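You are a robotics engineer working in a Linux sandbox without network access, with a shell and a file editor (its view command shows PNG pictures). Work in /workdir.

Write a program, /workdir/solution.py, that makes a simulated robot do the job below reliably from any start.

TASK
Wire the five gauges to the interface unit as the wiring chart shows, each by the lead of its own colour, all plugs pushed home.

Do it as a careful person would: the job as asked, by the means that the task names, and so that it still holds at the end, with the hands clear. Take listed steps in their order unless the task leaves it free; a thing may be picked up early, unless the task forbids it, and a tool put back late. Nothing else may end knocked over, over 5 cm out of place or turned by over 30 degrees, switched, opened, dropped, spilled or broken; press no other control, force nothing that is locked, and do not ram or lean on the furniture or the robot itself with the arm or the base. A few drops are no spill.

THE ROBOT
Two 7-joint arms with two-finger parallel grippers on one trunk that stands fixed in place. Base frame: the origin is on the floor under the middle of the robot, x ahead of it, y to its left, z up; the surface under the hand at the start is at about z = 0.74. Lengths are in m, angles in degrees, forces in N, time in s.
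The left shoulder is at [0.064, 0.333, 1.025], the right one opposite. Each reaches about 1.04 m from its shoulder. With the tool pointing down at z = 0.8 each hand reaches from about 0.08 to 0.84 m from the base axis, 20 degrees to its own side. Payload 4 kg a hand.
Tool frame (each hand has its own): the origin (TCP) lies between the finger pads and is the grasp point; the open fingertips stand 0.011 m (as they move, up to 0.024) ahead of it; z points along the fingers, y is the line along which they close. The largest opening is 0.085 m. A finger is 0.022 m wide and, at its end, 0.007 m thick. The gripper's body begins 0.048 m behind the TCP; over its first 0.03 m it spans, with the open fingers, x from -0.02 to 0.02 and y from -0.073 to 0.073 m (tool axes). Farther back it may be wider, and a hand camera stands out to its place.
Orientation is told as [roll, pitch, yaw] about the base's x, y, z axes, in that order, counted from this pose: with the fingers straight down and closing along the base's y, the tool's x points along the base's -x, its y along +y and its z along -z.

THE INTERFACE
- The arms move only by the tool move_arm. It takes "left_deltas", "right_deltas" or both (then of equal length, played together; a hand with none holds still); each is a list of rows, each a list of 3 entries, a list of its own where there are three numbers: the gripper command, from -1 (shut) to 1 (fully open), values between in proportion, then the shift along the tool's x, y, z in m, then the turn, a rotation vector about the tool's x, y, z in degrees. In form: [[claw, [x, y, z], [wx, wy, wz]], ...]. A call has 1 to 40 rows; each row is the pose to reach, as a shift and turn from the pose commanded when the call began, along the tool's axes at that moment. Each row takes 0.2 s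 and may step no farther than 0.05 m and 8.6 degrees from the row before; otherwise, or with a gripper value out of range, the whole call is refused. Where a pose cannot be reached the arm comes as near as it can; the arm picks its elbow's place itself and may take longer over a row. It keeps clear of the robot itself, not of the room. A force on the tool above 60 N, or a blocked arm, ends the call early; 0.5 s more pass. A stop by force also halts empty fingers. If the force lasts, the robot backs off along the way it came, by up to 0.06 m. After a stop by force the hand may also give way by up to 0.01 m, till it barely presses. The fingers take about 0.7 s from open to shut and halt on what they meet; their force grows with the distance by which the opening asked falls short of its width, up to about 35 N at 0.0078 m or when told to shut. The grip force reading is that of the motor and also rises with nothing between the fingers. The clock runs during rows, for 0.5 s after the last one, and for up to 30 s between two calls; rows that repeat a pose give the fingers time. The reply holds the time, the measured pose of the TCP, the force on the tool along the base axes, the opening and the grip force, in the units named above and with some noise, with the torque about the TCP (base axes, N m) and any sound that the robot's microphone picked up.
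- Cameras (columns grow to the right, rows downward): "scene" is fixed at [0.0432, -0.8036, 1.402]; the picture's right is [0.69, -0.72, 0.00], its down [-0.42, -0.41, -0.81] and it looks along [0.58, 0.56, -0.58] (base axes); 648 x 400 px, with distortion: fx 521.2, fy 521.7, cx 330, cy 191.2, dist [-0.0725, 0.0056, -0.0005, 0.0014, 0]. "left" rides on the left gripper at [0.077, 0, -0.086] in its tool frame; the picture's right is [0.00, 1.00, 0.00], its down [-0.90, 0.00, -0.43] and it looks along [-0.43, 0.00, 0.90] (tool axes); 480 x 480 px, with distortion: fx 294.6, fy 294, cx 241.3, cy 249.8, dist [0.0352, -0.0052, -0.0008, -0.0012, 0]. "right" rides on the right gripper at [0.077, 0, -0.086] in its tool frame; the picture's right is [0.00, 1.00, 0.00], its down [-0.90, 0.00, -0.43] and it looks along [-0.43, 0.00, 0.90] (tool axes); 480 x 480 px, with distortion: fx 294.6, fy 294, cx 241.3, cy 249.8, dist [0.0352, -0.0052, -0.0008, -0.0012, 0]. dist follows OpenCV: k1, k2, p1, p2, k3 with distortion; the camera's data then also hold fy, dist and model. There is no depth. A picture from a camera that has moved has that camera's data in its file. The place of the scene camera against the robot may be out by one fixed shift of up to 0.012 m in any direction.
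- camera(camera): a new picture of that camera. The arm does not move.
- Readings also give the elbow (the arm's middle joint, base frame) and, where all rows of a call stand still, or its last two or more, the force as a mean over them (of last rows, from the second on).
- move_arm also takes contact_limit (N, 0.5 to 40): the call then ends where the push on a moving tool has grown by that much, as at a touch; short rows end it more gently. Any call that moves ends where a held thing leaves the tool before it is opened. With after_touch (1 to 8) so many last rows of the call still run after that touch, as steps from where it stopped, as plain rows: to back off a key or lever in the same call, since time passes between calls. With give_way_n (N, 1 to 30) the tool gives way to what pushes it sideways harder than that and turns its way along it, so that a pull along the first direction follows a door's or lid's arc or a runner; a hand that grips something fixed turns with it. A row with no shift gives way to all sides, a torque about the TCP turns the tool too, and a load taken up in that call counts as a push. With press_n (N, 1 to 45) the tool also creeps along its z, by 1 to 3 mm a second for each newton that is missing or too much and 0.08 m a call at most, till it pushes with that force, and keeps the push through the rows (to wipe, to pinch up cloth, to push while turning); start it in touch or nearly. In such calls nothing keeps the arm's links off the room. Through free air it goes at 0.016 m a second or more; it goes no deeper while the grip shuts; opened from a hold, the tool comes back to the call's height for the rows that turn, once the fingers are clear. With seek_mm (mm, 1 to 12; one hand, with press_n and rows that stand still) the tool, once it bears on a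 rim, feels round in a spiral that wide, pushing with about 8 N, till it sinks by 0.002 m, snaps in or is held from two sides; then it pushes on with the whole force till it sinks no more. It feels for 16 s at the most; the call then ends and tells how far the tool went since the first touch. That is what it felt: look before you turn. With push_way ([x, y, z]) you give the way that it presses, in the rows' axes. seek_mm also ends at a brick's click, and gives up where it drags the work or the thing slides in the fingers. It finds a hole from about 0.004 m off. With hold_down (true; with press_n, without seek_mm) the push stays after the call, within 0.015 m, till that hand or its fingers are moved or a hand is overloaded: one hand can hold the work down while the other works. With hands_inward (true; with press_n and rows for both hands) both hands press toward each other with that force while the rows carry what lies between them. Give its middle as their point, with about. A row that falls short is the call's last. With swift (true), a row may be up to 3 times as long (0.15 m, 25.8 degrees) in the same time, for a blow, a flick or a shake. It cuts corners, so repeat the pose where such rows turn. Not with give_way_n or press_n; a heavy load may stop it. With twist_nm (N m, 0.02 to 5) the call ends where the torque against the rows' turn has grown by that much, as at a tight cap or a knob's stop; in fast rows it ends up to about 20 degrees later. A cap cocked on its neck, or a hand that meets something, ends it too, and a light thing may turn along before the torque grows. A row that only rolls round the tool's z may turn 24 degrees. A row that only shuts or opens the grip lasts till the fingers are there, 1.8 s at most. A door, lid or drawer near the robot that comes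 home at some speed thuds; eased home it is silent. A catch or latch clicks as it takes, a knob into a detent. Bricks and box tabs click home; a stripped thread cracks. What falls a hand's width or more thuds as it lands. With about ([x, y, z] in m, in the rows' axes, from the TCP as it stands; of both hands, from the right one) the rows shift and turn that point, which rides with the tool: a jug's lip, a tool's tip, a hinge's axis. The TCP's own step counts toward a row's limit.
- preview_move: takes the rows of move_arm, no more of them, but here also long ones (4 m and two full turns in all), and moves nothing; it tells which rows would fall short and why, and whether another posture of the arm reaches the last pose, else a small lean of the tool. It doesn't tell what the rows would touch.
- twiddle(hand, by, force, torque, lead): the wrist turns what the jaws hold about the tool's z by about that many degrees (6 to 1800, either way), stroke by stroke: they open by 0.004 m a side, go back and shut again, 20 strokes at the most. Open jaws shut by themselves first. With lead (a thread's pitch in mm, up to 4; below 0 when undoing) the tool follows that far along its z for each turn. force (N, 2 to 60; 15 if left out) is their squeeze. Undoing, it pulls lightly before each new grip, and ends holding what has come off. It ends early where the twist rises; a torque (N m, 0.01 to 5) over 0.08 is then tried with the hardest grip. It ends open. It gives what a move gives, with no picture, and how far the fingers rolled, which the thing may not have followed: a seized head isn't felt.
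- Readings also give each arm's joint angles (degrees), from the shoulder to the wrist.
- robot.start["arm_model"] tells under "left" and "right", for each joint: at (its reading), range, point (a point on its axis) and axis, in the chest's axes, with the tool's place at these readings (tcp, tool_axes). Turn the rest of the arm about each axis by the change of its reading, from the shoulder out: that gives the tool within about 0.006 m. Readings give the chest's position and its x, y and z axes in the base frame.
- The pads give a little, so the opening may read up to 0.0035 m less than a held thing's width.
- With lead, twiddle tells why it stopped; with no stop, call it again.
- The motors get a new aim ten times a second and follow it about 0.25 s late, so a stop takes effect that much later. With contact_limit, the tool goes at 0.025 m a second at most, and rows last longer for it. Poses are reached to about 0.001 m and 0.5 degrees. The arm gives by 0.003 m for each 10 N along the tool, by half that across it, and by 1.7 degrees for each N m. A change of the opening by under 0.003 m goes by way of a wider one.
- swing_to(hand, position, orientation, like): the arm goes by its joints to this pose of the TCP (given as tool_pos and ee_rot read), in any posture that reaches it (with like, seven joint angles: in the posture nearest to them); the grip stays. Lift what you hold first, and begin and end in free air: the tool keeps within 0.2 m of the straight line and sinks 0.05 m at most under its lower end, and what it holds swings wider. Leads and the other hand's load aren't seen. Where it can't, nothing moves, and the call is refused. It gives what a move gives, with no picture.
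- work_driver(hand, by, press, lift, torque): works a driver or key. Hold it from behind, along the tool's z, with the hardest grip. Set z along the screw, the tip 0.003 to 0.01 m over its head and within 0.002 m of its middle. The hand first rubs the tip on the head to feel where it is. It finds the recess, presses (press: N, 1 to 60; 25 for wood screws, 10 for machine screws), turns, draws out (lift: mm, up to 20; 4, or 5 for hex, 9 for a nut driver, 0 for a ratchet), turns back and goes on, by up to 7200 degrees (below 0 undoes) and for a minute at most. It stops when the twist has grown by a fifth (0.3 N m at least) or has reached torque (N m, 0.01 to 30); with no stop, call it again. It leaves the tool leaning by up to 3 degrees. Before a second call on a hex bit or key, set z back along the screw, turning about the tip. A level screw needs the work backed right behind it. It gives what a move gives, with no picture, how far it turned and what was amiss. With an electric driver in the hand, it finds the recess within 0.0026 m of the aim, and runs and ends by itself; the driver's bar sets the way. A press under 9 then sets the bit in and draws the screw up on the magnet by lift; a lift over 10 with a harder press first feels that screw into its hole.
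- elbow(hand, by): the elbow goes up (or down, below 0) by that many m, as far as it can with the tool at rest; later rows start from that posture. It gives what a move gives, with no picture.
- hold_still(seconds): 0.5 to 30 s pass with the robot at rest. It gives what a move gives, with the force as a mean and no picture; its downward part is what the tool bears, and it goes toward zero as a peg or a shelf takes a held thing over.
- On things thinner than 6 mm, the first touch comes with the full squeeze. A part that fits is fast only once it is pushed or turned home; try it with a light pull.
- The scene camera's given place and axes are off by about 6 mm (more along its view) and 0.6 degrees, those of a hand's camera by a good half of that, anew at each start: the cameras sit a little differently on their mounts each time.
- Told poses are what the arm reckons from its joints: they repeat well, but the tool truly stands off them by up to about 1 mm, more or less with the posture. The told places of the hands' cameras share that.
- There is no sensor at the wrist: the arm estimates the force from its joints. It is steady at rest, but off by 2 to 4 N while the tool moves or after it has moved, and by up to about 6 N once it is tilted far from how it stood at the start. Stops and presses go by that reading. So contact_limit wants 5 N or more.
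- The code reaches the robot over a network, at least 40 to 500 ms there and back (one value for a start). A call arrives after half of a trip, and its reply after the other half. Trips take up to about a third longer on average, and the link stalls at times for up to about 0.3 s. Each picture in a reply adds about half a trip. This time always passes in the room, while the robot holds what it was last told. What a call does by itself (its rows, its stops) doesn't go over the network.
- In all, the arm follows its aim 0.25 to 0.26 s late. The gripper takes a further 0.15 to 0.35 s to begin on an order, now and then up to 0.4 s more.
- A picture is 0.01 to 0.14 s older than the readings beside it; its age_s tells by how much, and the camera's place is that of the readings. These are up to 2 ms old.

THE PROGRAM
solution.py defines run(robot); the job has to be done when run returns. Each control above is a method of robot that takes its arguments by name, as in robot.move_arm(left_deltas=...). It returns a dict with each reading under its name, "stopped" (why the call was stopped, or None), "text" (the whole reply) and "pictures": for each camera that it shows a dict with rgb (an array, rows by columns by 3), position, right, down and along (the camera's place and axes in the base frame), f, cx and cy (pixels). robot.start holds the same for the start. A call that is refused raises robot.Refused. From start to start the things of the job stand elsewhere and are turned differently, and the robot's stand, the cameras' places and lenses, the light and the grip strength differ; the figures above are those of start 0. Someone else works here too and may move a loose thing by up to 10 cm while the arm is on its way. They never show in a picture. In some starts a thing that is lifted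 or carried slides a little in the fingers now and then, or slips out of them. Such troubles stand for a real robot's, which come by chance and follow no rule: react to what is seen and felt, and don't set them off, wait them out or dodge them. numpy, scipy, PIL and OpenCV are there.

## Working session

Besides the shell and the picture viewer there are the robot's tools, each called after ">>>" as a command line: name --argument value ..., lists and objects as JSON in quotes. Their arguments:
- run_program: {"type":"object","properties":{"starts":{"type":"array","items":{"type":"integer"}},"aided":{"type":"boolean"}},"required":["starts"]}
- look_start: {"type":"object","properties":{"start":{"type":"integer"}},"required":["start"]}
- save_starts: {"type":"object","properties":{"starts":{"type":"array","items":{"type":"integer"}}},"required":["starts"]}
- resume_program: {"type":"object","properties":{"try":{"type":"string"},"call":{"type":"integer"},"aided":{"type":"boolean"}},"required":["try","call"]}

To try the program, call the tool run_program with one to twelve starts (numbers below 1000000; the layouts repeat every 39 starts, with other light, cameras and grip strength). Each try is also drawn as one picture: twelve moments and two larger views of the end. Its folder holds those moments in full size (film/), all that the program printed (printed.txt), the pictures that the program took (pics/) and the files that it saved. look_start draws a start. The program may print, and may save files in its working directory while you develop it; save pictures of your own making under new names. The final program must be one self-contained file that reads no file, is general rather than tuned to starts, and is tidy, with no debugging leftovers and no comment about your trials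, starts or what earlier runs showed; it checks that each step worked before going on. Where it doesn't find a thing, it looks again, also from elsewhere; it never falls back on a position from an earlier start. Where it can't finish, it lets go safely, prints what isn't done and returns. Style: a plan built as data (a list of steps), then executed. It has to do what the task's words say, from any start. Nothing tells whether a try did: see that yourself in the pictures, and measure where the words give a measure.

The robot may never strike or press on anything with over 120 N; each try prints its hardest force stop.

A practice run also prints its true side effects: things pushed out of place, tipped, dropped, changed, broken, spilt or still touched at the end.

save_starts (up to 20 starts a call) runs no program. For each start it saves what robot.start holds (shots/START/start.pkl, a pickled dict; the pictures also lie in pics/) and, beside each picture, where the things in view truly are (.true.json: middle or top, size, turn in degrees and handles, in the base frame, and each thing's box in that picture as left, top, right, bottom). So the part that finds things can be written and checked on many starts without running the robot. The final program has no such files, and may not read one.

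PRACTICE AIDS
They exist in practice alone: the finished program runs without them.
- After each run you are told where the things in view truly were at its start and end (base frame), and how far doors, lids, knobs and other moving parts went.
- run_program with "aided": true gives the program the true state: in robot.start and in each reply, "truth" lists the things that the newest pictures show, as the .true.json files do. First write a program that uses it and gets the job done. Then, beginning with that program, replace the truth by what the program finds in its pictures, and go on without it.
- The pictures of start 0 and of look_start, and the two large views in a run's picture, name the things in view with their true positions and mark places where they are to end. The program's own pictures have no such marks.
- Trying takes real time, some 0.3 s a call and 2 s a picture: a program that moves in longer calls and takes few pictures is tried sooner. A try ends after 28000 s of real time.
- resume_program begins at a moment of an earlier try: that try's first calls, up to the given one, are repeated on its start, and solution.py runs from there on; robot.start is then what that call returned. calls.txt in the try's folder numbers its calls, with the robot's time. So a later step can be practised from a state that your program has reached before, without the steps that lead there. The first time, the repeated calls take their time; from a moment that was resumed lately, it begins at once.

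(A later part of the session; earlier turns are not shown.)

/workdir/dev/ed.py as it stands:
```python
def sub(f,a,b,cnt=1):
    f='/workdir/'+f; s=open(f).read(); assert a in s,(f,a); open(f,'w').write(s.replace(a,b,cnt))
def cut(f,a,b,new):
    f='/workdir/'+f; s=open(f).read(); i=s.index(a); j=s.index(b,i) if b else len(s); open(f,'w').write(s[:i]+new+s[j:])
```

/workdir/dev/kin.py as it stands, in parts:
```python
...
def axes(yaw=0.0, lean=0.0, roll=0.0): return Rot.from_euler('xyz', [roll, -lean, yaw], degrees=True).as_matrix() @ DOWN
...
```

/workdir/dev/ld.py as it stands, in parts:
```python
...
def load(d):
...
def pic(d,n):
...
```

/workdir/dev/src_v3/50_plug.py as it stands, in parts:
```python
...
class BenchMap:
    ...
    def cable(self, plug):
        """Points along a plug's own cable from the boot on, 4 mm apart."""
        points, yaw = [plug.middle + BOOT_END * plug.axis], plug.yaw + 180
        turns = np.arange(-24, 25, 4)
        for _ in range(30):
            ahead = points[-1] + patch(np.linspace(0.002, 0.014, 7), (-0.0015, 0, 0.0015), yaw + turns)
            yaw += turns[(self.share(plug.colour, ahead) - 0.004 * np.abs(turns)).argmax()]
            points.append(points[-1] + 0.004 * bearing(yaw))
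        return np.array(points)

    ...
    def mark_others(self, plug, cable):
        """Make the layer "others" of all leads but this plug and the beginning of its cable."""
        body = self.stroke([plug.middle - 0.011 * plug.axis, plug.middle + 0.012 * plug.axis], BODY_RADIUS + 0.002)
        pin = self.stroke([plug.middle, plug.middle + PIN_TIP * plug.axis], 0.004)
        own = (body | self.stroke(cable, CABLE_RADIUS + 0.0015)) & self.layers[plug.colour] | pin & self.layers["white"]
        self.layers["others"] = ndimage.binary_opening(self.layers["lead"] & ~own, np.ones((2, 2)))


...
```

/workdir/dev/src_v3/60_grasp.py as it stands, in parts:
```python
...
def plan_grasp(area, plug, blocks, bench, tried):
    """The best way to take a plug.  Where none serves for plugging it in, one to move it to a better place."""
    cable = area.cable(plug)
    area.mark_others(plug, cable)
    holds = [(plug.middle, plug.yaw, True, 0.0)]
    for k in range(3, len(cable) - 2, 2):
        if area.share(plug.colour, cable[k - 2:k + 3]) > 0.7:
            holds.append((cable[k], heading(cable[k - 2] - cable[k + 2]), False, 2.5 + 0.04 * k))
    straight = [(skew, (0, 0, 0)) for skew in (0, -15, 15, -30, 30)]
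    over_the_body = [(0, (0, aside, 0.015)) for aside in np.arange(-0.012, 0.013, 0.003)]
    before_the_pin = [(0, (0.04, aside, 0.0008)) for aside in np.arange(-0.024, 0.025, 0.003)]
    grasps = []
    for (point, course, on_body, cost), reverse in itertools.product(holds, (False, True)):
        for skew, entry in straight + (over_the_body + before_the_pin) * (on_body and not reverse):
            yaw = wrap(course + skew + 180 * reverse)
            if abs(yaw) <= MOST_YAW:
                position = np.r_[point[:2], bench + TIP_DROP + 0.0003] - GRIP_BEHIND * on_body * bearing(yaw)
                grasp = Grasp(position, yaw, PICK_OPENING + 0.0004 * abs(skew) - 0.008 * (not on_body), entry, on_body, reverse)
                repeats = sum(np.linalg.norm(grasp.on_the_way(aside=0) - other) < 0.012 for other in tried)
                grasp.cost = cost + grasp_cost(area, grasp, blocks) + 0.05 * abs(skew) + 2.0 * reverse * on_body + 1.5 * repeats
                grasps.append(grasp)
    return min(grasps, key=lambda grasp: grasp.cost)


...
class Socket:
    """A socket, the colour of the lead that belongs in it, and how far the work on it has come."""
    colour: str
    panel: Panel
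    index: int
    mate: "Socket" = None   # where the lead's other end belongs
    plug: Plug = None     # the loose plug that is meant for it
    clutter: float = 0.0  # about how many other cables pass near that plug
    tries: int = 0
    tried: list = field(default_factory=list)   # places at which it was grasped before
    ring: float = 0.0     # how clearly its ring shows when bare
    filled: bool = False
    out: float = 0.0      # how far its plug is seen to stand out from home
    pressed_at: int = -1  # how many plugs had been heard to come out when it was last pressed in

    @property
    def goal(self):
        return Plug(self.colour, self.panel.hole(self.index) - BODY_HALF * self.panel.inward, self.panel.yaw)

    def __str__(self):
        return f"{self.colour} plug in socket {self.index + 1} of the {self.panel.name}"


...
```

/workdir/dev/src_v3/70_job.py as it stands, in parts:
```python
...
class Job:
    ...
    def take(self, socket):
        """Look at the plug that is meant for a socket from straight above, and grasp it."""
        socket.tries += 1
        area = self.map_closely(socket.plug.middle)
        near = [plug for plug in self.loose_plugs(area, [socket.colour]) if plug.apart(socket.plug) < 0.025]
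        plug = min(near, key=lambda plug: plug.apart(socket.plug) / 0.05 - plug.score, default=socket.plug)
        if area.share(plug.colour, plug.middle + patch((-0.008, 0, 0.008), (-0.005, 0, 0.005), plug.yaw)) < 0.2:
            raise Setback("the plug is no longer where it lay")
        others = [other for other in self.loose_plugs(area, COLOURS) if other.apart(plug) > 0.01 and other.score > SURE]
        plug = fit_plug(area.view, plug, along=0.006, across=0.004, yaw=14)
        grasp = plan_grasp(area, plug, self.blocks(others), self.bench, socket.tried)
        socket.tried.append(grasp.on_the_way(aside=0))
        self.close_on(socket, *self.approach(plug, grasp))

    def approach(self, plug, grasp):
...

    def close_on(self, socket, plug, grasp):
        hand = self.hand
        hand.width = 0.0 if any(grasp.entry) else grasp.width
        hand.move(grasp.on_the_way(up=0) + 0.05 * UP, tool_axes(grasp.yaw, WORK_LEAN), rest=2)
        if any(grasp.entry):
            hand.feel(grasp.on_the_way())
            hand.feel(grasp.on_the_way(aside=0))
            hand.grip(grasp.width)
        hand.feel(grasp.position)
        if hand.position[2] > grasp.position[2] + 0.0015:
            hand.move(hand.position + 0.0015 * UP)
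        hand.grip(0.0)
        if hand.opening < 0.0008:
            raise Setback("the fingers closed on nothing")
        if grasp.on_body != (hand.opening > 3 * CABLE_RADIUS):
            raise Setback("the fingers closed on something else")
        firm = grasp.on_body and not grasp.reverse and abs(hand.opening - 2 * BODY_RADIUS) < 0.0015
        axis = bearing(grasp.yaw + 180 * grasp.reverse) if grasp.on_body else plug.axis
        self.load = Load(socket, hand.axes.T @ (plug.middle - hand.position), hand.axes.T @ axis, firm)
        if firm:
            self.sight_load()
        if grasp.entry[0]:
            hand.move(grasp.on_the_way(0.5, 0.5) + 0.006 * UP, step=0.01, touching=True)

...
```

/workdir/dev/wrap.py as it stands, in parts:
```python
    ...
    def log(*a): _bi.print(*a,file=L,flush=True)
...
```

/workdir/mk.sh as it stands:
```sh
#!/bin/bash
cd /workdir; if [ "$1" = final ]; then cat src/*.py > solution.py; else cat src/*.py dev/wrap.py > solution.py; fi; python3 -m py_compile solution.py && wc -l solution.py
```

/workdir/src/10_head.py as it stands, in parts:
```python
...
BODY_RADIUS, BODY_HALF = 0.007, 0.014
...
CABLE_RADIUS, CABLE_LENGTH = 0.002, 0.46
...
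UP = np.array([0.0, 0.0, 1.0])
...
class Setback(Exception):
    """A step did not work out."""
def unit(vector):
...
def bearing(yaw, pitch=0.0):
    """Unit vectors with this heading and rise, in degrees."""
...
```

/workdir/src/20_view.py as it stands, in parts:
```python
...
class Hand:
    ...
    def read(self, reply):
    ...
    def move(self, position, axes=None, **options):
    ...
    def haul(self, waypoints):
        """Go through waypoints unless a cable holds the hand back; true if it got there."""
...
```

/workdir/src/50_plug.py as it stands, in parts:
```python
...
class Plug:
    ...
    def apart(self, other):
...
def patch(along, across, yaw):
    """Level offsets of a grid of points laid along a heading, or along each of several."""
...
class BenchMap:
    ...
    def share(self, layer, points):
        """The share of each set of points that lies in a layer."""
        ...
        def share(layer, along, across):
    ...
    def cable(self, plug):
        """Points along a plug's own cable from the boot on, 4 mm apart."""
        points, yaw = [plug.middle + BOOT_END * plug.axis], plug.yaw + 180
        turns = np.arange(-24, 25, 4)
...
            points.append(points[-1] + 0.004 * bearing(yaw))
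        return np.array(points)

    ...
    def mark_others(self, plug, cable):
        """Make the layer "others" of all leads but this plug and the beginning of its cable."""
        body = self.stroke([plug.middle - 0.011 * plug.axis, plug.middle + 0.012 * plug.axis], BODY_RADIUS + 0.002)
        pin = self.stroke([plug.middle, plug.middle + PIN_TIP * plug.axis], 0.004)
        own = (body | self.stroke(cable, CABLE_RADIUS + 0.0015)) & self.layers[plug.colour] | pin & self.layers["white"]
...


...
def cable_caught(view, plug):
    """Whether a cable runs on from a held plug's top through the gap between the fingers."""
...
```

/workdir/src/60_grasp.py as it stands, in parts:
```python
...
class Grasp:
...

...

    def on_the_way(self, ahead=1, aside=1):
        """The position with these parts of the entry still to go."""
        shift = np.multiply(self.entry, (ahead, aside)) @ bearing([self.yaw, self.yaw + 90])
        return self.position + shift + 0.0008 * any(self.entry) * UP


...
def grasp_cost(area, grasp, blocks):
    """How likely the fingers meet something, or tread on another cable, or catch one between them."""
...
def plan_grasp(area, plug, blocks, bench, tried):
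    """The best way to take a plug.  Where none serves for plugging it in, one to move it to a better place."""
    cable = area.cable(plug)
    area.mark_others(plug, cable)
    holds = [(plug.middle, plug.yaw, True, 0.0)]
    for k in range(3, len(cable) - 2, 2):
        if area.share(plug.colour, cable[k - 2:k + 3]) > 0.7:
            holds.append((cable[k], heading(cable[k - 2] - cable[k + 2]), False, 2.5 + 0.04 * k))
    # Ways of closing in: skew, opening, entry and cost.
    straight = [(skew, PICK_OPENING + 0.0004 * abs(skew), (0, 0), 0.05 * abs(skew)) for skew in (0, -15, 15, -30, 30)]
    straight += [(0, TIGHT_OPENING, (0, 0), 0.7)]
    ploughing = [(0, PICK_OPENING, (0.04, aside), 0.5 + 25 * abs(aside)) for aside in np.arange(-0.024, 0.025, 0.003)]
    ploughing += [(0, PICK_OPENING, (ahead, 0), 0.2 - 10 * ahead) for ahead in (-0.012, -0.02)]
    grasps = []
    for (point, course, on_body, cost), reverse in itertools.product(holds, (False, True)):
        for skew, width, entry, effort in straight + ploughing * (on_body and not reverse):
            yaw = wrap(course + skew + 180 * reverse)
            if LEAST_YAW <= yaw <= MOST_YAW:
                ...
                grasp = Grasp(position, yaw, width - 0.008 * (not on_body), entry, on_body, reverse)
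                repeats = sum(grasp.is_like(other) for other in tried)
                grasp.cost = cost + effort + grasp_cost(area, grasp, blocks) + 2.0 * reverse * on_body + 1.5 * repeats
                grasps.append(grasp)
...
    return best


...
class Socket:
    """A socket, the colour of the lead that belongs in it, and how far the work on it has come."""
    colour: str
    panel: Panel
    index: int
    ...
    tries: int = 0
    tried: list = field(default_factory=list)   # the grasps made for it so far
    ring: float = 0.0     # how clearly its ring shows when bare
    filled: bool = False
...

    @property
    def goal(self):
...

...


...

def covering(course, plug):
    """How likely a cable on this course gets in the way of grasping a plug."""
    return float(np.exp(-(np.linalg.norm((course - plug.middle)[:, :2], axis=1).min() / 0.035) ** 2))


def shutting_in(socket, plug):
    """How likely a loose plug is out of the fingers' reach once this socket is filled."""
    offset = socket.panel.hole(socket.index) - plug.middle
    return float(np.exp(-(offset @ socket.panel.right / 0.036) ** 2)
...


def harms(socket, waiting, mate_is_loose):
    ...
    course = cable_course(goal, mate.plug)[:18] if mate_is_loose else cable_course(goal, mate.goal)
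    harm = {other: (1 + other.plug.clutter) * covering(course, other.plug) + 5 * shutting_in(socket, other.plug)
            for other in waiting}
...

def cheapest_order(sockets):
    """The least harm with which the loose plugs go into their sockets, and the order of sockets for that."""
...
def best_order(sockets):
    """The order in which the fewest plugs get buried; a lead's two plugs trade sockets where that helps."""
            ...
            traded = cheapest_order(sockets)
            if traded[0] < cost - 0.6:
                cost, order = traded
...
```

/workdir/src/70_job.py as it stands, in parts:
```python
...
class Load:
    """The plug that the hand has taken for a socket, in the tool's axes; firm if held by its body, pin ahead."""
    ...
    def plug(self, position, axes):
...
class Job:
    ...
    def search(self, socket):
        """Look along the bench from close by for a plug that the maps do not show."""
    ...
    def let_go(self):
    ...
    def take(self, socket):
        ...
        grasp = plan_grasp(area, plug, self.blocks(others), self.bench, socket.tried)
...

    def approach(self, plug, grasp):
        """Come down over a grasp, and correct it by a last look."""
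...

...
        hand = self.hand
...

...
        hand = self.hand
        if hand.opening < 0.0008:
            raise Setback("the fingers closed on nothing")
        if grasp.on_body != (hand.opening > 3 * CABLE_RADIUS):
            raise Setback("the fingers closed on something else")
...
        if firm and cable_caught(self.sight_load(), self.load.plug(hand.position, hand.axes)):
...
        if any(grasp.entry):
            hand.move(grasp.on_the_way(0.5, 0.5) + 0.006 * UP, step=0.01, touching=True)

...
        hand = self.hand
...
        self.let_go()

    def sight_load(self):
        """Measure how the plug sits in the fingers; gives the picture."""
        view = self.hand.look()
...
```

View /workdir/v/m.png

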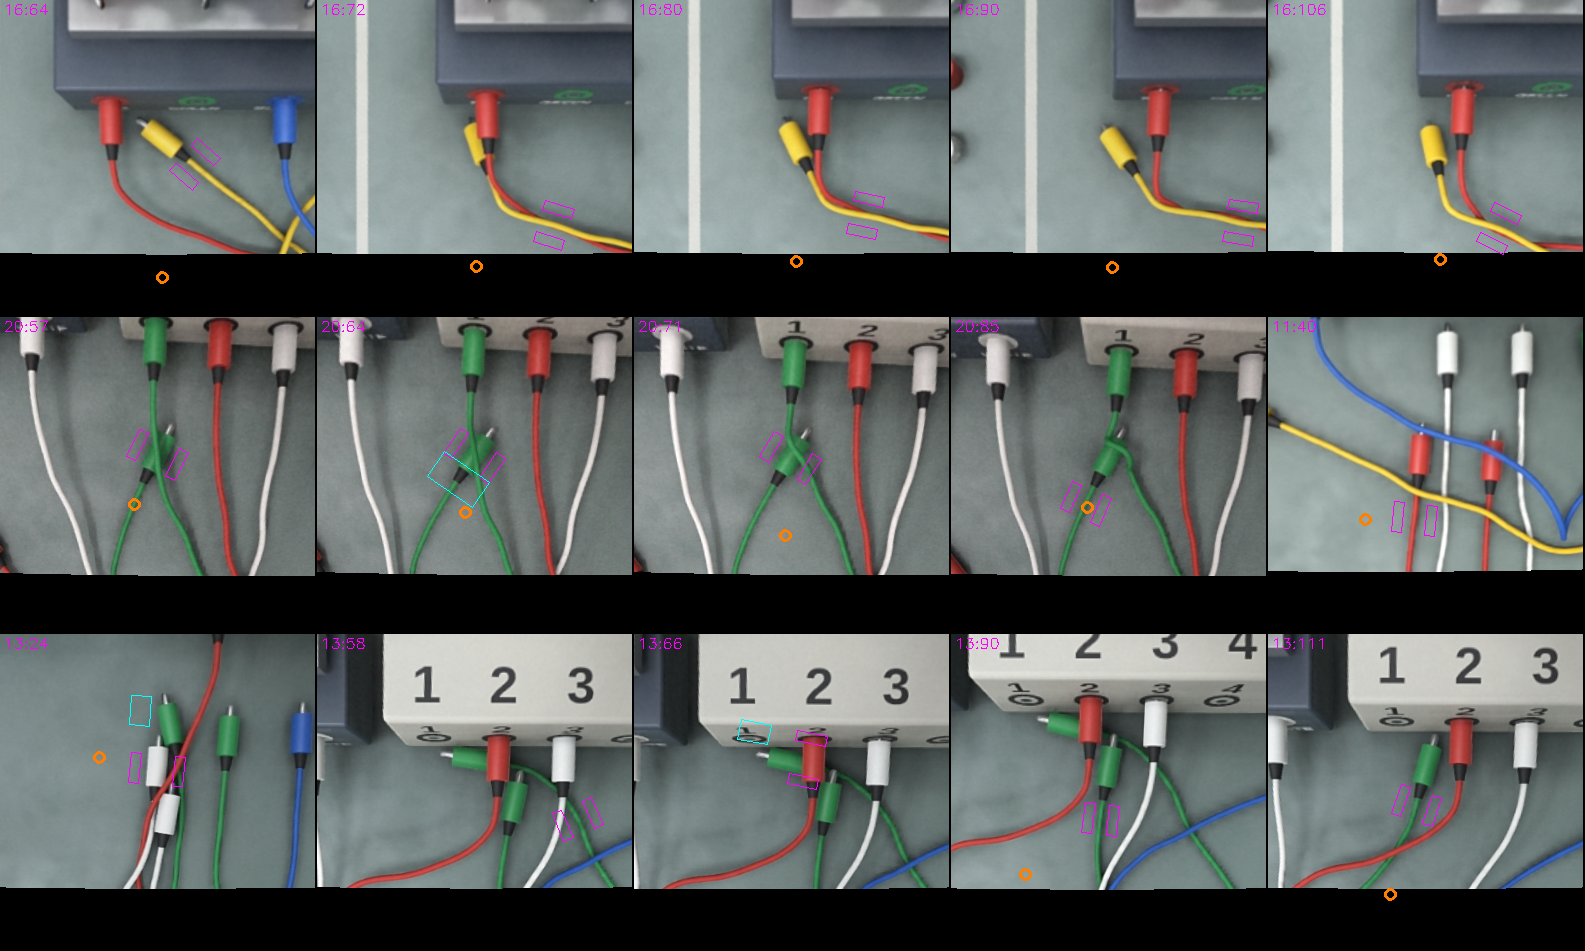

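```bash
cd /workdir && python3 - <<'E'
exec(open('dev/ed.py').read())
G='src/60_grasp.py'; J='src/70_job.py'; P='src/50_plug.py'
sub(P,'''        self.layers["others"] = ndimage.binary_opening(self.layers["lead"] & ~own, np.ones((2, 2)))
''','''        others = ndimage.binary_opening(self.layers["lead"] & ~own, np.ones((2, 2)))
        alike = ndimage.binary_opening(others & self.layers[plug.colour], np.ones((3, 3)))
        self.layers["others"] = others | own & ndimage.binary_dilation(alike, iterations=9)
''')
sub(P,"        for _ in range(30):\n            ahead = points[-1] + patch(np.linspace(0.002, 0.014, 7), (-0.0015, 0, 0.0015), yaw + turns)\n            yaw += turns[(self.share(plug.colour, ahead) - 0.004 * np.abs(turns)).argmax()]",
"        for _ in range(40):\n            near, far = (self.share(plug.colour, points[-1] + patch(along, (-0.0015, 0, 0.0015), yaw + turns))\n                         for along in np.linspace(0.002, 0.028, 14).reshape(2, 7))\n            yaw += turns[(near + 0.2 * far - 0.004 * np.abs(turns)).argmax()]")
sub(G,"sum(np.linalg.norm(grasp.on_the_way(aside=0) - other) < 0.011 for other in tried)","sum(grasp.is_like(other) for other in tried)")
sub(G,'''    def on_the_way(self''','''    def is_like(self, other):
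        return (self.entry[0] > 0) == (other.entry[0] > 0) and np.linalg.norm(self.position - other.position) < 0.015

    def on_the_way(self''')
sub(G,"# places at which it was grasped before","# the grasps made for it so far")
sub(G,"    return min(grasps, key=lambda grasp: grasp.cost)",'''    best = min(grasps, key=lambda grasp: grasp.cost)
    if grasp_cost(area, best, blocks) > 12:
        raise Setback("the fingers have no room at the plug")
    return best''')
sub(J,"socket.tried.append(grasp.on_the_way(aside=0))","socket.tried.append(grasp)")
sub(J,"        self.close_on(socket, *self.approach(plug, grasp))\n",'''        plug, grasp = self.approach(plug, grasp)
        self.close_on(grasp)
        self.check_hold(socket, plug, grasp)
''')
sub(J,"def close_on(self, socket, plug, grasp):","def close_on(self, grasp):")
cut(J,'''        if hand.opening < 0.0008:
            raise Setback("the fingers closed on nothing")''',"    def sight_load",'''
    def check_hold(self, socket, plug, grasp):
        """Keep a hold on the plug alone; with a cable in the fingers, only draw the plug out into the open."""
        hand = self.hand
        if hand.opening < 0.0008:
            raise Setback("the fingers closed on nothing")
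        if grasp.on_body != (hand.opening > 3 * CABLE_RADIUS):
            raise Setback("the fingers closed on something else")
        ahead = bearing(grasp.yaw + 180 * grasp.reverse)
        if not grasp.on_body:
            self.draw(-0.07 * unit(ahead + 0.4 * socket.panel.inward), lift=0.022)
            raise Setback("the plug had to be drawn out by its cable")
        firm = not grasp.reverse and abs(hand.opening - 2 * BODY_RADIUS) < 0.0015
        self.load = Load(socket, hand.axes.T @ (plug.middle - hand.position), hand.axes.T @ ahead, firm)
        if firm and cable_caught(self.sight_load(), self.load.plug(hand.position, hand.axes)):
            socket.tried.append(grasp)
            self.draw(-0.045 * ahead, lift=0.005)
            raise Setback("another cable lay between the fingers")
        if any(grasp.entry):
            hand.move(grasp.on_the_way(0.5, 0.5) + 0.006 * UP, step=0.01, touching=True)

    def draw(self, shift, lift):
        hand = self.hand
        hand.haul([(hand.aim + part * shift + lift * UP, hand.aim_axes) for part in (0.15, 1.0)])
        self.let_go()

''')
sub('dev/story.py',"[:34]","[:22]")
E
./mk.sh; python3 dev/v_grasp.py 020_start13 66:g 020_start20 57:g 017_start11 30:b 020_start18 32:g; sed -n '/^#184 /,/^#191 /p;/^#301 /,/^#310 /p' runs/020_start19/log.txt | grep '^#' | cut -c1-118 | sed 's/ J .*//'; python3 dev/show.py 4 0.7 020_start19 56 61 86 90
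```

```text
1488 solution.py
0.0579533576965332 ['66:g [0. 0.] c4.1', '57:g [0. 0.] c2.8', '30:b [0. 0.] c2.9', '32:g [0. 0.] c2.8']
#184 close_on t=424.5 [0.6063, -0.5258, 0.8161] [-0.1, -15.0, 3.0] F [-0.1, -0.8, 0.1] o 0.024  
#185 close_on t=428.8 [0.6068, -0.5259, 0.7659] [-0.1, -15.0, 3.0] F [0.4, 0.2, -0.7] o 0.024  
#186 close_on t=430.2 [0.6068, -0.5261, 0.7662] [-0.1, -15.0, 3.0] F [0.2, 0.5, -1.1] o 0.014  
#187 PIC 58 sight_load 
#188 carry t=446.0 [0.5576, -0.2851, 0.8338] [-0.3, -15.0, -1.4] F [2.3, -2.9, -1.4] o 0.014 stopped in row 15 (right 
#189 set_aside t=449.2 [0.5501, -0.2871, 0.835] [0.1, -15.6, -1.2] F [2.7, -3.0, -2.8] o 0.014 stopped in row 5 (right
#190 set_aside t=451.1 [0.5538, -0.3042, 0.8349] [0.2, -15.4, -1.2] F [0.1, -0.3, -0.8] o 0.014  
#191 set_aside t=456.7 [0.5545, -0.3036, 0.7693] [0.2, -15.4, -1.2] F [1.0, -0.7, 1.6] o 0.014  
#301 close_on t=720.1 [0.518, -0.4026, 0.7665] [0.0, -15.0, -10.2] F [0.5, -0.4, -0.8] o 0.0244  
#302 close_on t=721.5 [0.5181, -0.4027, 0.7667] [0.0, -15.0, -10.2] F [0.5, -0.7, -0.7] o 0.014  
#303 PIC 88 sight_load 
#304 carry t=728.9 [0.5352, -0.4664, 0.8341] [0.5, -14.9, -6.2] F [1.6, 2.0, 0.5] o 0.014 stopped in row 8 (right hand
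#305 set_aside t=732.6 [0.5155, -0.4652, 0.8349] [0.2, -15.0, -2.2] F [0.0, 2.8, -1.3] o 0.014 stopped in row 5 (right
#306 set_aside t=734.2 [0.517, -0.4561, 0.8351] [0.0, -15.0, -2.4] F [-0.6, 0.7, -1.0] o 0.014  
#307 set_aside t=739.8 [0.5168, -0.4556, 0.7699] [-0.1, -15.0, -2.4] F [0.4, -1.6, 2.7] o 0.014  
#308 let_go t=741.6 [0.5171, -0.4554, 0.7693] [-0.1, -15.1, -2.3] F [1.1, 0.2, 3.4] o 0.0244  
#309 rise t=747.5 [0.5105, -0.4551, 0.8827] [0.3, -15.0, -2.2] F [0.2, -0.7, -1.1] o 0.0244 stopped in row 6 (right ha
#310 rise t=753.4 [0.4999, -0.3956, 0.938] [0.3, -15.0, -2.6] F [-0.7, -0.5, -0.4] o 0.0244  
```

View /workdir/v/m.png

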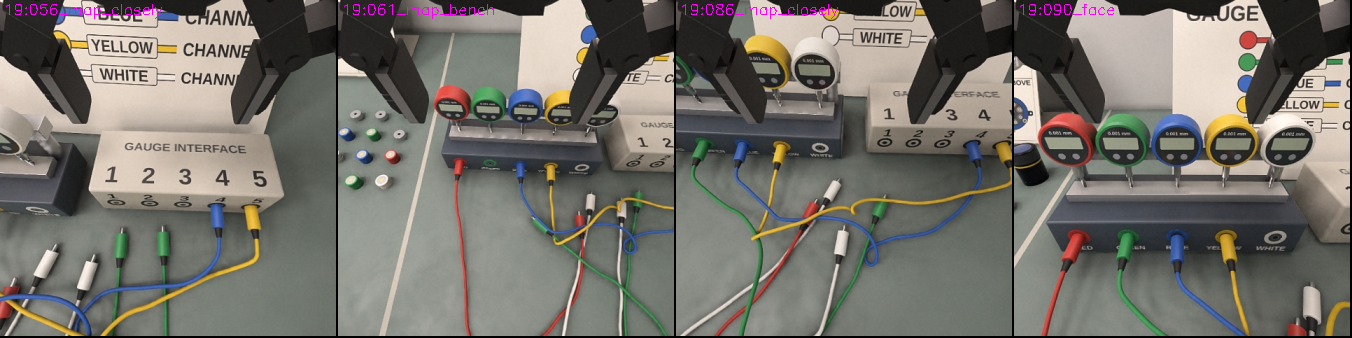

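```bash
cd /workdir && python3 - <<'E'
exec(open('dev/ed.py').read())
G='src/60_grasp.py'
cut(G,'def covering(','def shutting_in','''def covering(course, plug):
    """How much a cable on this course hinders taking a plug, by lying on it or across its cable."""
    along, across = ((course - plug.middle) @ bearing([plug.yaw, plug.yaw + 90]).T).T
    to_plug, to_cable = np.hypot(along, across).min(), np.hypot(along - along.clip(-0.2, 0), across).min()
    return float(0.8 * np.exp(-(to_plug / 0.035) ** 2) + 0.4 * np.exp(-(to_cable / 0.025) ** 2))


''')
sub(G,"cost - 0.6:","cost - 1.5:")
E
cat > dev/t_order.py <<'E'
exec(open('/workdir/dev/ld.py').read())
import re
from numpy import array
for f in sorted(glob.glob('/workdir/runs/%s/log.txt'%sys.argv[1])):
    d=f.split('/')[-2]; log=open(f).read(); m=re.search(r'> survey (.*)',log)
    if not m: continue
    s=pic(d,int(re.search(r'PIC (\d+) map_closely',log)[1])); P=(s['G'],s['I'])
    S=[Socket(x[0],P[x[1]],x[2]) for x in s['done']]; nm=lambda k:k.colour[0]+k.panel.name[0].upper()
    for a,b in zip(S[::2],S[1::2]): a.mate,b.mate=b,a
    for k,xy,yaw,cl in eval(m[1],dict(array=array,**{nm(k):k for k in S})): k.plug=Plug(k.colour,np.r_[xy,0.746],yaw,clutter=cl)
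    old={k:k.plug for k in S}; o=best_order(S)
    print(d,' '.join(nm(k)+'*'*(k.plug is not old[k]) for k in o),round(cheapest_order(S)[0],1))
E
python3 dev/t_order.py '0[12][70]*' | tail -19; ./mk.sh
```

```text
017_start1 gI* gG* wI wG rI bG bI yG yI rG 6.5
017_start10 wG gI* gG* wI rI rG bG bI yG yI 7.0
017_start11 bI* gI* yI gG* wI rI wG yG rG bG* 16.5
017_start15 wG gG wI rI rG gI bG bI yG yI 8.4
017_start16 wG gI* gG* rI bG wI bI yG yI rG 11.0
017_start17 wG bG gI wI gG rI bI yI yG rG 9.6
017_start18 gI wI rI wG yG* rG gG bG bI yI* 7.4
017_start2 rG gG wG gI rI bG wI bI yG yI 6.7
017_start4 gI wI gG wG rI bG bI yG yI rG 7.0
017_start6 wG gG gI wI rI rG bI bG yG yI 7.1
017_start7 wG wI gI* rI yG bG yI rG gG* bI 6.1
020_start11 bI* gI* yI gG* wI rI wG yG rG bG* 15.8
020_start13 gI rI wI wG yG bI yI gG rG bG 9.5
020_start16 wG gI* gG* rI bG wI bI yG yI rG 11.4
020_start17 wG gI gG rI bG wI bI yI yG rG 9.4
020_start18 gI wI rI wG yG* rG gG bG bI yI* 7.6
020_start19 rG yG* gG gI rI wG bG wI bI yI* 10.4
020_start20 wI gI rI wG yG bI yI gG rG bG 12.2
020_start21 wG wI gI* bI* rI yG yI rG gG* bG* 6.0
1490 solution.py
```

```bash
cd /workdir && python3 - <<'E'
exec(open('dev/ed.py').read())
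G='src/60_grasp.py'
sub(G,"cost - 1.5:","cost - 24 * socket.goal.apart(socket.mate.goal) ** 2:   # a trade leaves a loop in the lead")
sub(G,"+ 5 * shutting_in(socket, other.plug)","+ 3 * shutting_in(socket, other.plug)")
E
./mk.sh; python3 dev/t_order.py '020*'
```

```text
1490 solution.py
020_start11 gI* gG* wI rI wG yG rG bG bI yI 16.8
020_start13 gI rI wI wG yG bI yI gG rG bG 9.4
020_start16 wG gI rI gG bG wI bI yG yI rG 12.3
020_start17 wG gI wI gG rI bG bI yI yG rG 9.2
020_start18 gI wI wG gG rI rG bG bI yG yI 8.9
020_start19 gG gI wI rI wG rG bG bI yG yI 12.0
020_start20 yG* rG gG wI rI gI wG bG bI yI* 9.8
020_start21 wG wI gI* bI* rI yG yI rG gG* bG* 5.8
```

>>> run_program --starts '[13,16,19,20,22,23]' --aided true

```text
start 13: the program ran to its end; ended at 807 s after 334 calls; force stops 0; side effects: none; picture: runs/021_start13/film.png
truly, at the start (base frame, m): yellow lead middle [0.472, -0.205, 0.743]; yellow plug middle [0.586, -0.122, 0.747], turned -65.0 degrees; yellow plug middle [0.608, -0.17, 0.747], turned -65.0 degrees; red lead middle [0.508, -0.294, 0.744]; red plug middle [0.62, -0.218, 0.747], turned -70.0 degrees; red plug middle [0.655, -0.269, 0.747], turned -71.0 degrees; white lead middle [0.47, -0.267, 0.746]; white plug middle [0.604, -0.317, 0.747], turned -119.0 degrees; white plug middle [0.576, -0.353, 0.747], turned -122.0 degrees; green lead middle [0.485, -0.422, 0.743]; green plug middle [0.626, -0.408, 0.747], turned -95.0 degrees; green plug middle [0.621, -0.46, 0.747], turned -95.0 degrees; blue lead middle [0.484, -0.532, 0.743]; blue plug middle [0.623, -0.511, 0.747], turned -92.0 degrees; blue plug middle [0.621, -0.563, 0.747], turned -92.0 degrees; white lamp module middle [0.679, 0.035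, 0.75], turned 90.0 degrees
truly, at the end (base frame, m): yellow lead middle [0.607, -0.41, 0.768]; yellow plug middle [0.7, -0.277, 0.774], turned -89.0 degrees; yellow plug middle [0.699, -0.572, 0.774], turned 88.0 degrees; red lead middle [0.597, -0.298, 0.766]; red plug middle [0.699, -0.113, 0.774], turned -87.0 degrees; red plug middle [0.7, -0.449, 0.774], turned -91.0 degrees; white lead middle [0.585, -0.415, 0.754]; white plug middle [0.7, -0.332, 0.774], turned -90.0 degrees; white plug middle [0.699, -0.49, 0.773], turned -91.0 degrees; green lead middle [0.575, -0.302, 0.754]; green plug middle [0.699, -0.168, 0.773], turned -87.0 degrees; green plug middle [0.7, -0.408, 0.774], turned -90.0 degrees; blue lead middle [0.591, -0.393, 0.757]; blue plug middle [0.7, -0.222, 0.773], turned -89.0 degrees; blue plug middle [0.698, -0.531, 0.774], turned -91.0 degrees; gauge frame middle [0.756, -0.222, 0.819], turned -90.0 degrees
t 806.6 pics 99 filled 10 snaps 10 pops 0 setbacks 1

start 16: the program ran to its end; ended at 1052 s after 453 calls; force stops 0; side effects: none; picture: runs/021_start16/film.png
truly, at the start (base frame, m): yellow lead middle [0.446, -0.049, 0.743]; yellow plug middle [0.587, -0.062, 0.747], turned -106.0 degrees; yellow plug middle [0.572, -0.112, 0.747], turned -106.0 degrees; red lead middle [0.379, -0.167, 0.743]; red plug middle [0.529, -0.181, 0.747], turned -101.0 degrees; red plug middle [0.495, -0.22, 0.747], turned -95.0 degrees; white lead middle [0.408, -0.252, 0.743]; white plug middle [0.538, -0.272, 0.747], turned -114.0 degrees; white plug middle [0.538, -0.326, 0.747], turned -109.0 degrees; green lead middle [0.437, -0.374, 0.743]; green plug middle [0.578, -0.369, 0.747], turned -98.0 degrees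; green plug middle [0.57, -0.42, 0.747], turned -100.0 degrees; blue lead middle [0.485, -0.428, 0.743]; blue plug middle [0.612, -0.488, 0.747], turned -127.0 degrees; blue plug middle [0.583, -0.53, 0.747], turned -126.0 degrees; interface unit middle [0.698, -0.455, 0.776], turned -89.0 degrees
truly, at the end (base frame, m): yellow lead middle [0.544, -0.402, 0.759]; yellow plug middle [0.65, -0.227, 0.774], turned -89.0 degrees; yellow plug middle [0.646, -0.561, 0.774], turned -75.0 degrees; red lead middle [0.553, -0.248, 0.756]; red plug middle [0.65, -0.062, 0.774], turned -90.0 degrees; red plug middle [0.612, -0.442, 0.774], turned -74.0 degrees; white lead middle [0.51, -0.384, 0.751]; white plug middle [0.65, -0.282, 0.774], turned -90.0 degrees; white plug middle [0.624, -0.482, 0.774], turned -74.0 degrees; green lead middle [0.551, -0.296, 0.759]; green plug middle [0.65, -0.117, 0.774], turned -88.0 degrees; green plug middle [0.596, -0.404, 0.771], turned -69.0 degrees; blue lead middle [0.566, -0.349, 0.768]; blue plug middle [0.65, -0.172, 0.774], turned -88.0 degrees; blue plug middle [0.635, -0.521, 0.774], turned -75.0 degrees; gauge frame middle [0.706, -0.172, 0.819], turned -90.0 degrees
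t 1051.6 pics 128 filled 10 snaps 10 pops 0 setbacks 6 Not done: gI

start 19: the program ran to its end; ended at 873 s after 378 calls; force stops 0; side effects: none; picture: runs/021_start19/film.png
truly, at the start (base frame, m): yellow lead middle [0.374, -0.231, 0.742]; yellow plug middle [0.509, -0.191, 0.747], turned -84.0 degrees; yellow plug middle [0.514, -0.242, 0.747], turned -84.0 degrees; red lead middle [0.407, -0.369, 0.743]; red plug middle [0.528, -0.297, 0.747], turned -70.0 degrees; red plug middle [0.545, -0.345, 0.747], turned -73.0 degrees; white lead middle [0.449, -0.393, 0.744]; white plug middle [0.591, -0.386, 0.747], turned -96.0 degrees; white plug middle [0.582, -0.437, 0.747], turned -96.0 degrees; green lead middle [0.474, -0.505, 0.743]; green plug middle [0.612, -0.473, 0.747], turned -87.0 degrees; green plug middle [0.614, -0.525, 0.747], turned -87.0 degrees; blue lead middle [0.467, -0.642, 0.743]; blue plug middle [0.596, -0.587, 0.747], turned -78.0 degrees; blue plug middle [0.608, -0.638, 0.747], turned -78.0 degrees; white lamp module middle [0.629, -0.015, 0.75], turned 90.0 degrees
truly, at the end (base frame, m): yellow lead middle [0.552, -0.461, 0.764]; yellow plug middle [0.638, -0.318, 0.774], turned -93.0 degrees; yellow plug middle [0.641, -0.63, 0.774], turned -92.0 degrees; red lead middle [0.546, -0.346, 0.76]; red plug middle [0.646, -0.154, 0.774], turned -91.0 degrees; red plug middle [0.644, -0.507, 0.774], turned -92.0 degrees; white lead middle [0.518, -0.45, 0.758]; white plug middle [0.636, -0.373, 0.774], turned -93.0 degrees; white plug middle [0.643, -0.548, 0.774], turned -92.0 degrees; green lead middle [0.526, -0.361, 0.76]; green plug middle [0.643, -0.209, 0.774], turned -91.0 degrees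; green plug middle [0.644, -0.466, 0.773], turned -91.0 degrees; blue lead middle [0.541, -0.443, 0.76]; blue plug middle [0.641, -0.263, 0.774], turned -92.0 degrees; blue plug middle [0.642, -0.589, 0.774], turned -92.0 degrees; gauge frame middle [0.697, -0.266, 0.819], turned -93.0 degrees
t 872.6 pics 116 filled 10 snaps 10 pops 0 setbacks 2

start 20: the program ran to its end; ended at 807 s after 335 calls; force stops 0; side effects: none; picture: runs/021_start20/film.png
truly, at the start (base frame, m): yellow lead middle [0.536, 0.007, 0.743]; yellow plug middle [0.672, -0.029, 0.747], turned -115.0 degrees; yellow plug middle [0.65, -0.076, 0.747], turned -115.0 degrees; red lead middle [0.425, -0.279, 0.743]; red plug middle [0.562, -0.244, 0.747], turned -87.0 degrees; red plug middle [0.565, -0.295, 0.747], turned -85.0 degrees; white lead middle [0.51, -0.303, 0.743]; white plug middle [0.646, -0.268, 0.747], turned -86.0 degrees; white plug middle [0.65, -0.32, 0.747], turned -86.0 degrees; green lead middle [0.471, -0.415, 0.743]; green plug middle [0.611, -0.37, 0.747], turned -78.0 degrees; green plug middle [0.603, -0.415, 0.747], turned -81.0 degrees; blue lead middle [0.493, -0.553, 0.745]; blue plug middle [0.612, -0.493, 0.747], turned 121.0 degrees; blue plug middle [0.631, -0.555, 0.747], turned 86.0 degrees; interface unit middle [0.746, -0.444, 0.776], turned -93.0 degrees
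truly, at the end (base frame, m): yellow lead middle [0.588, -0.36, 0.765]; yellow plug middle [0.687, -0.523, 0.774], turned -93.0 degrees; yellow plug middle [0.7, -0.227, 0.774], turned -90.0 degrees; red lead middle [0.588, -0.229, 0.756]; red plug middle [0.7, -0.062, 0.774], turned -89.0 degrees; red plug middle [0.693, -0.4, 0.774], turned -94.0 degrees; white lead middle [0.564, -0.363, 0.751]; white plug middle [0.7, -0.282, 0.774], turned -90.0 degrees; white plug middle [0.691, -0.441, 0.774], turned -93.0 degrees; green lead middle [0.57, -0.236, 0.756]; green plug middle [0.7, -0.117, 0.774], turned -89.0 degrees; green plug middle [0.694, -0.359, 0.774], turned -93.0 degrees; blue lead middle [0.585, -0.328, 0.763]; blue plug middle [0.7, -0.172, 0.774], turned 90.0 degrees; blue plug middle [0.689, -0.482, 0.774], turned -93.0 degrees; gauge frame middle [0.756, -0.172, 0.819], turned -90.0 degrees
t 806.8 pics 101 filled 10 snaps 10 pops 0 setbacks 0

start 22: the program ran to its end; ended at 726 s after 333 calls; force stops 0; side effects: none; picture: runs/021_start22/film.png
truly, at the start (base frame, m): yellow lead middle [0.368, -0.079, 0.742]; yellow plug middle [0.5, -0.127, 0.747], turned -120.0 degrees; yellow plug middle [0.474, -0.172, 0.747], turned -120.0 degrees; red lead middle [0.448, -0.243, 0.743]; red plug middle [0.585, -0.209, 0.747], turned -87.0 degrees; red plug middle [0.588, -0.261, 0.747], turned -87.0 degrees; white lead middle [0.461, -0.354, 0.743]; white plug middle [0.599, -0.315, 0.747], turned -85.0 degrees; white plug middle [0.6, -0.368, 0.747], turned -83.0 degrees; green lead middle [0.46, -0.401, 0.743]; green plug middle [0.599, -0.418, 0.747], turned -101.0 degrees; green plug middle [0.585, -0.467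, 0.747], turned -106.0 degrees; blue lead middle [0.447, -0.556, 0.743]; blue plug middle [0.586, -0.538, 0.747], turned -93.0 degrees; blue plug middle [0.583, -0.59, 0.747], turned -93.0 degrees; white lamp module middle [0.629, 0.035, 0.75], turned 90.0 degrees
truly, at the end (base frame, m): yellow lead middle [0.57, -0.435, 0.767]; yellow plug middle [0.65, -0.277, 0.774], turned -89.0 degrees; yellow plug middle [0.649, -0.572, 0.774], turned 89.0 degrees; red lead middle [0.545, -0.291, 0.755]; red plug middle [0.65, -0.112, 0.774], turned -89.0 degrees; red plug middle [0.648, -0.449, 0.773], turned -90.0 degrees; white lead middle [0.539, -0.401, 0.755]; white plug middle [0.65, -0.332, 0.774], turned 90.0 degrees; white plug middle [0.648, -0.489, 0.774], turned 90.0 degrees; green lead middle [0.523, -0.296, 0.751]; green plug middle [0.649, -0.167, 0.773], turned -89.0 degrees; green plug middle [0.647, -0.408, 0.773], turned -89.0 degrees; blue lead middle [0.535, -0.375, 0.755]; blue plug middle [0.65, -0.222, 0.773], turned -89.0 degrees; blue plug middle [0.647, -0.531, 0.773], turned -90.0 degrees; gauge frame middle [0.706, -0.222, 0.819], turned -90.0 degrees
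t 725.9 pics 102 filled 10 snaps 10 pops 0 setbacks 1

start 23: the program ran to its end; ended at 724 s after 331 calls; force stops 0; side effects: none; picture: runs/021_start23/film.png
truly, at the start (base frame, m): yellow lead middle [0.442, -0.207, 0.743]; yellow plug middle [0.57, -0.147, 0.747], turned -75.0 degrees; yellow plug middle [0.583, -0.197, 0.747], turned -75.0 degrees; red lead middle [0.525, -0.264, 0.743]; red plug middle [0.659, -0.221, 0.747], turned -83.0 degrees; red plug middle [0.665, -0.273, 0.747], turned -83.0 degrees; white lead middle [0.41, -0.449, 0.742]; white plug middle [0.543, -0.401, 0.747], turned -84.0 degrees; white plug middle [0.551, -0.452, 0.747], turned -85.0 degrees; green lead middle [0.48, -0.456, 0.743]; green plug middle [0.616, -0.412, 0.747], turned -83.0 degrees; green plug middle [0.619, -0.464, 0.747], turned -81.0 degrees; blue lead middle [0.498, -0.574, 0.743]; blue plug middle [0.62, -0.505, 0.747], turned -71.0 degrees; blue plug middle [0.637, -0.554, 0.747], turned -71.0 degrees; white lamp module middle [0.679, 0.035, 0.75], turned 90.0 degrees
truly, at the end (base frame, m): yellow lead middle [0.586, -0.417, 0.766]; yellow plug middle [0.694, -0.572, 0.774], turned -91.0 degrees; yellow plug middle [0.693, -0.269, 0.774], turned -90.0 degrees; red lead middle [0.592, -0.281, 0.756]; red plug middle [0.693, -0.104, 0.774], turned -89.0 degrees; red plug middle [0.698, -0.449, 0.773], turned -93.0 degrees; white lead middle [0.562, -0.408, 0.751]; white plug middle [0.693, -0.324, 0.774], turned -90.0 degrees; white plug middle [0.697, -0.49, 0.774], turned -92.0 degrees; green lead middle [0.596, -0.289, 0.763]; green plug middle [0.699, -0.408, 0.774], turned -92.0 degrees; green plug middle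 [0.693, -0.159, 0.774], turned -90.0 degrees; blue lead middle [0.581, -0.369, 0.761]; blue plug middle [0.693, -0.214, 0.774], turned -89.0 degrees; blue plug middle [0.696, -0.531, 0.774], turned -92.0 degrees; gauge frame middle [0.749, -0.214, 0.819], turned -90.0 degrees
t 724.3 pics 101 filled 10 snaps 10 pops 0 setbacks 1
```

```bash
cd /workdir && python3 dev/story.py '021*'
```

```text
021_start13 | gI wI(0.7) wG(2.5)
  gG #130 p40 y-18 c2.8 CABLE !plug had to be drawn o | rI gG rG bG bI yG yI(1.5)
021_start16 | wG gG gI(0.7) bG wI(0.8)
  rI #182 p56 y23 c2.4 e[40, -12] stop(#194 carry) !plug was lost or caugh aside stop(#198 rise) |
  rI #209 p63 y-8 c1.5 e[40, 9] stop(#221 carry) !plug was lost or caugh aside stop(#222 set_aside) stop(#226 rise) stop(#227 rise) stop(#228 rise) BOX62 |
  rI #242 p71 y-14 c2.5 stop(#250 carry) !plug was lost or caugh aside stop(#251 set_aside) |
  rI #265 p78 y-19 c1.2 e[40, 0] !plug has to be laid do aside |
  press gI stop(#300 push) !stopped in row 2 (righ !stopped in row 2 (righ BOX14 | rI yI yG(2.7) rG(2.0) bI
021_start19 | rG yG(1.0) gG gI
  wI #153 p48 y-11 c3.2 !plug has to be laid do aside | wI rI(1.8) wG(1.2)
  yI #260 p80 y41 c0.0 aside | bG bI
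  yI #335 p103 y8 c0.0 !plug has to be laid do aside | yI
021_start20 | yG
  yI #68 p24 y21 c0.0 aside | rG(0.9) gG wI rI(0.7) gI wG bG bI yI
021_start22 | gG gI rI wI
  rG #155 p51 y57 c2.7 CABLE !plug had to be drawn o | rG(0.9) wG bG bI yG yI(1.7)
021_start23 | wG(0.9) wI(2.5)
  gI #100 p32 y5 c3.5 !plug has to be laid do aside stop(#110 set_aside) | gI gG(1.2) rI yG rG bG bI yI
```

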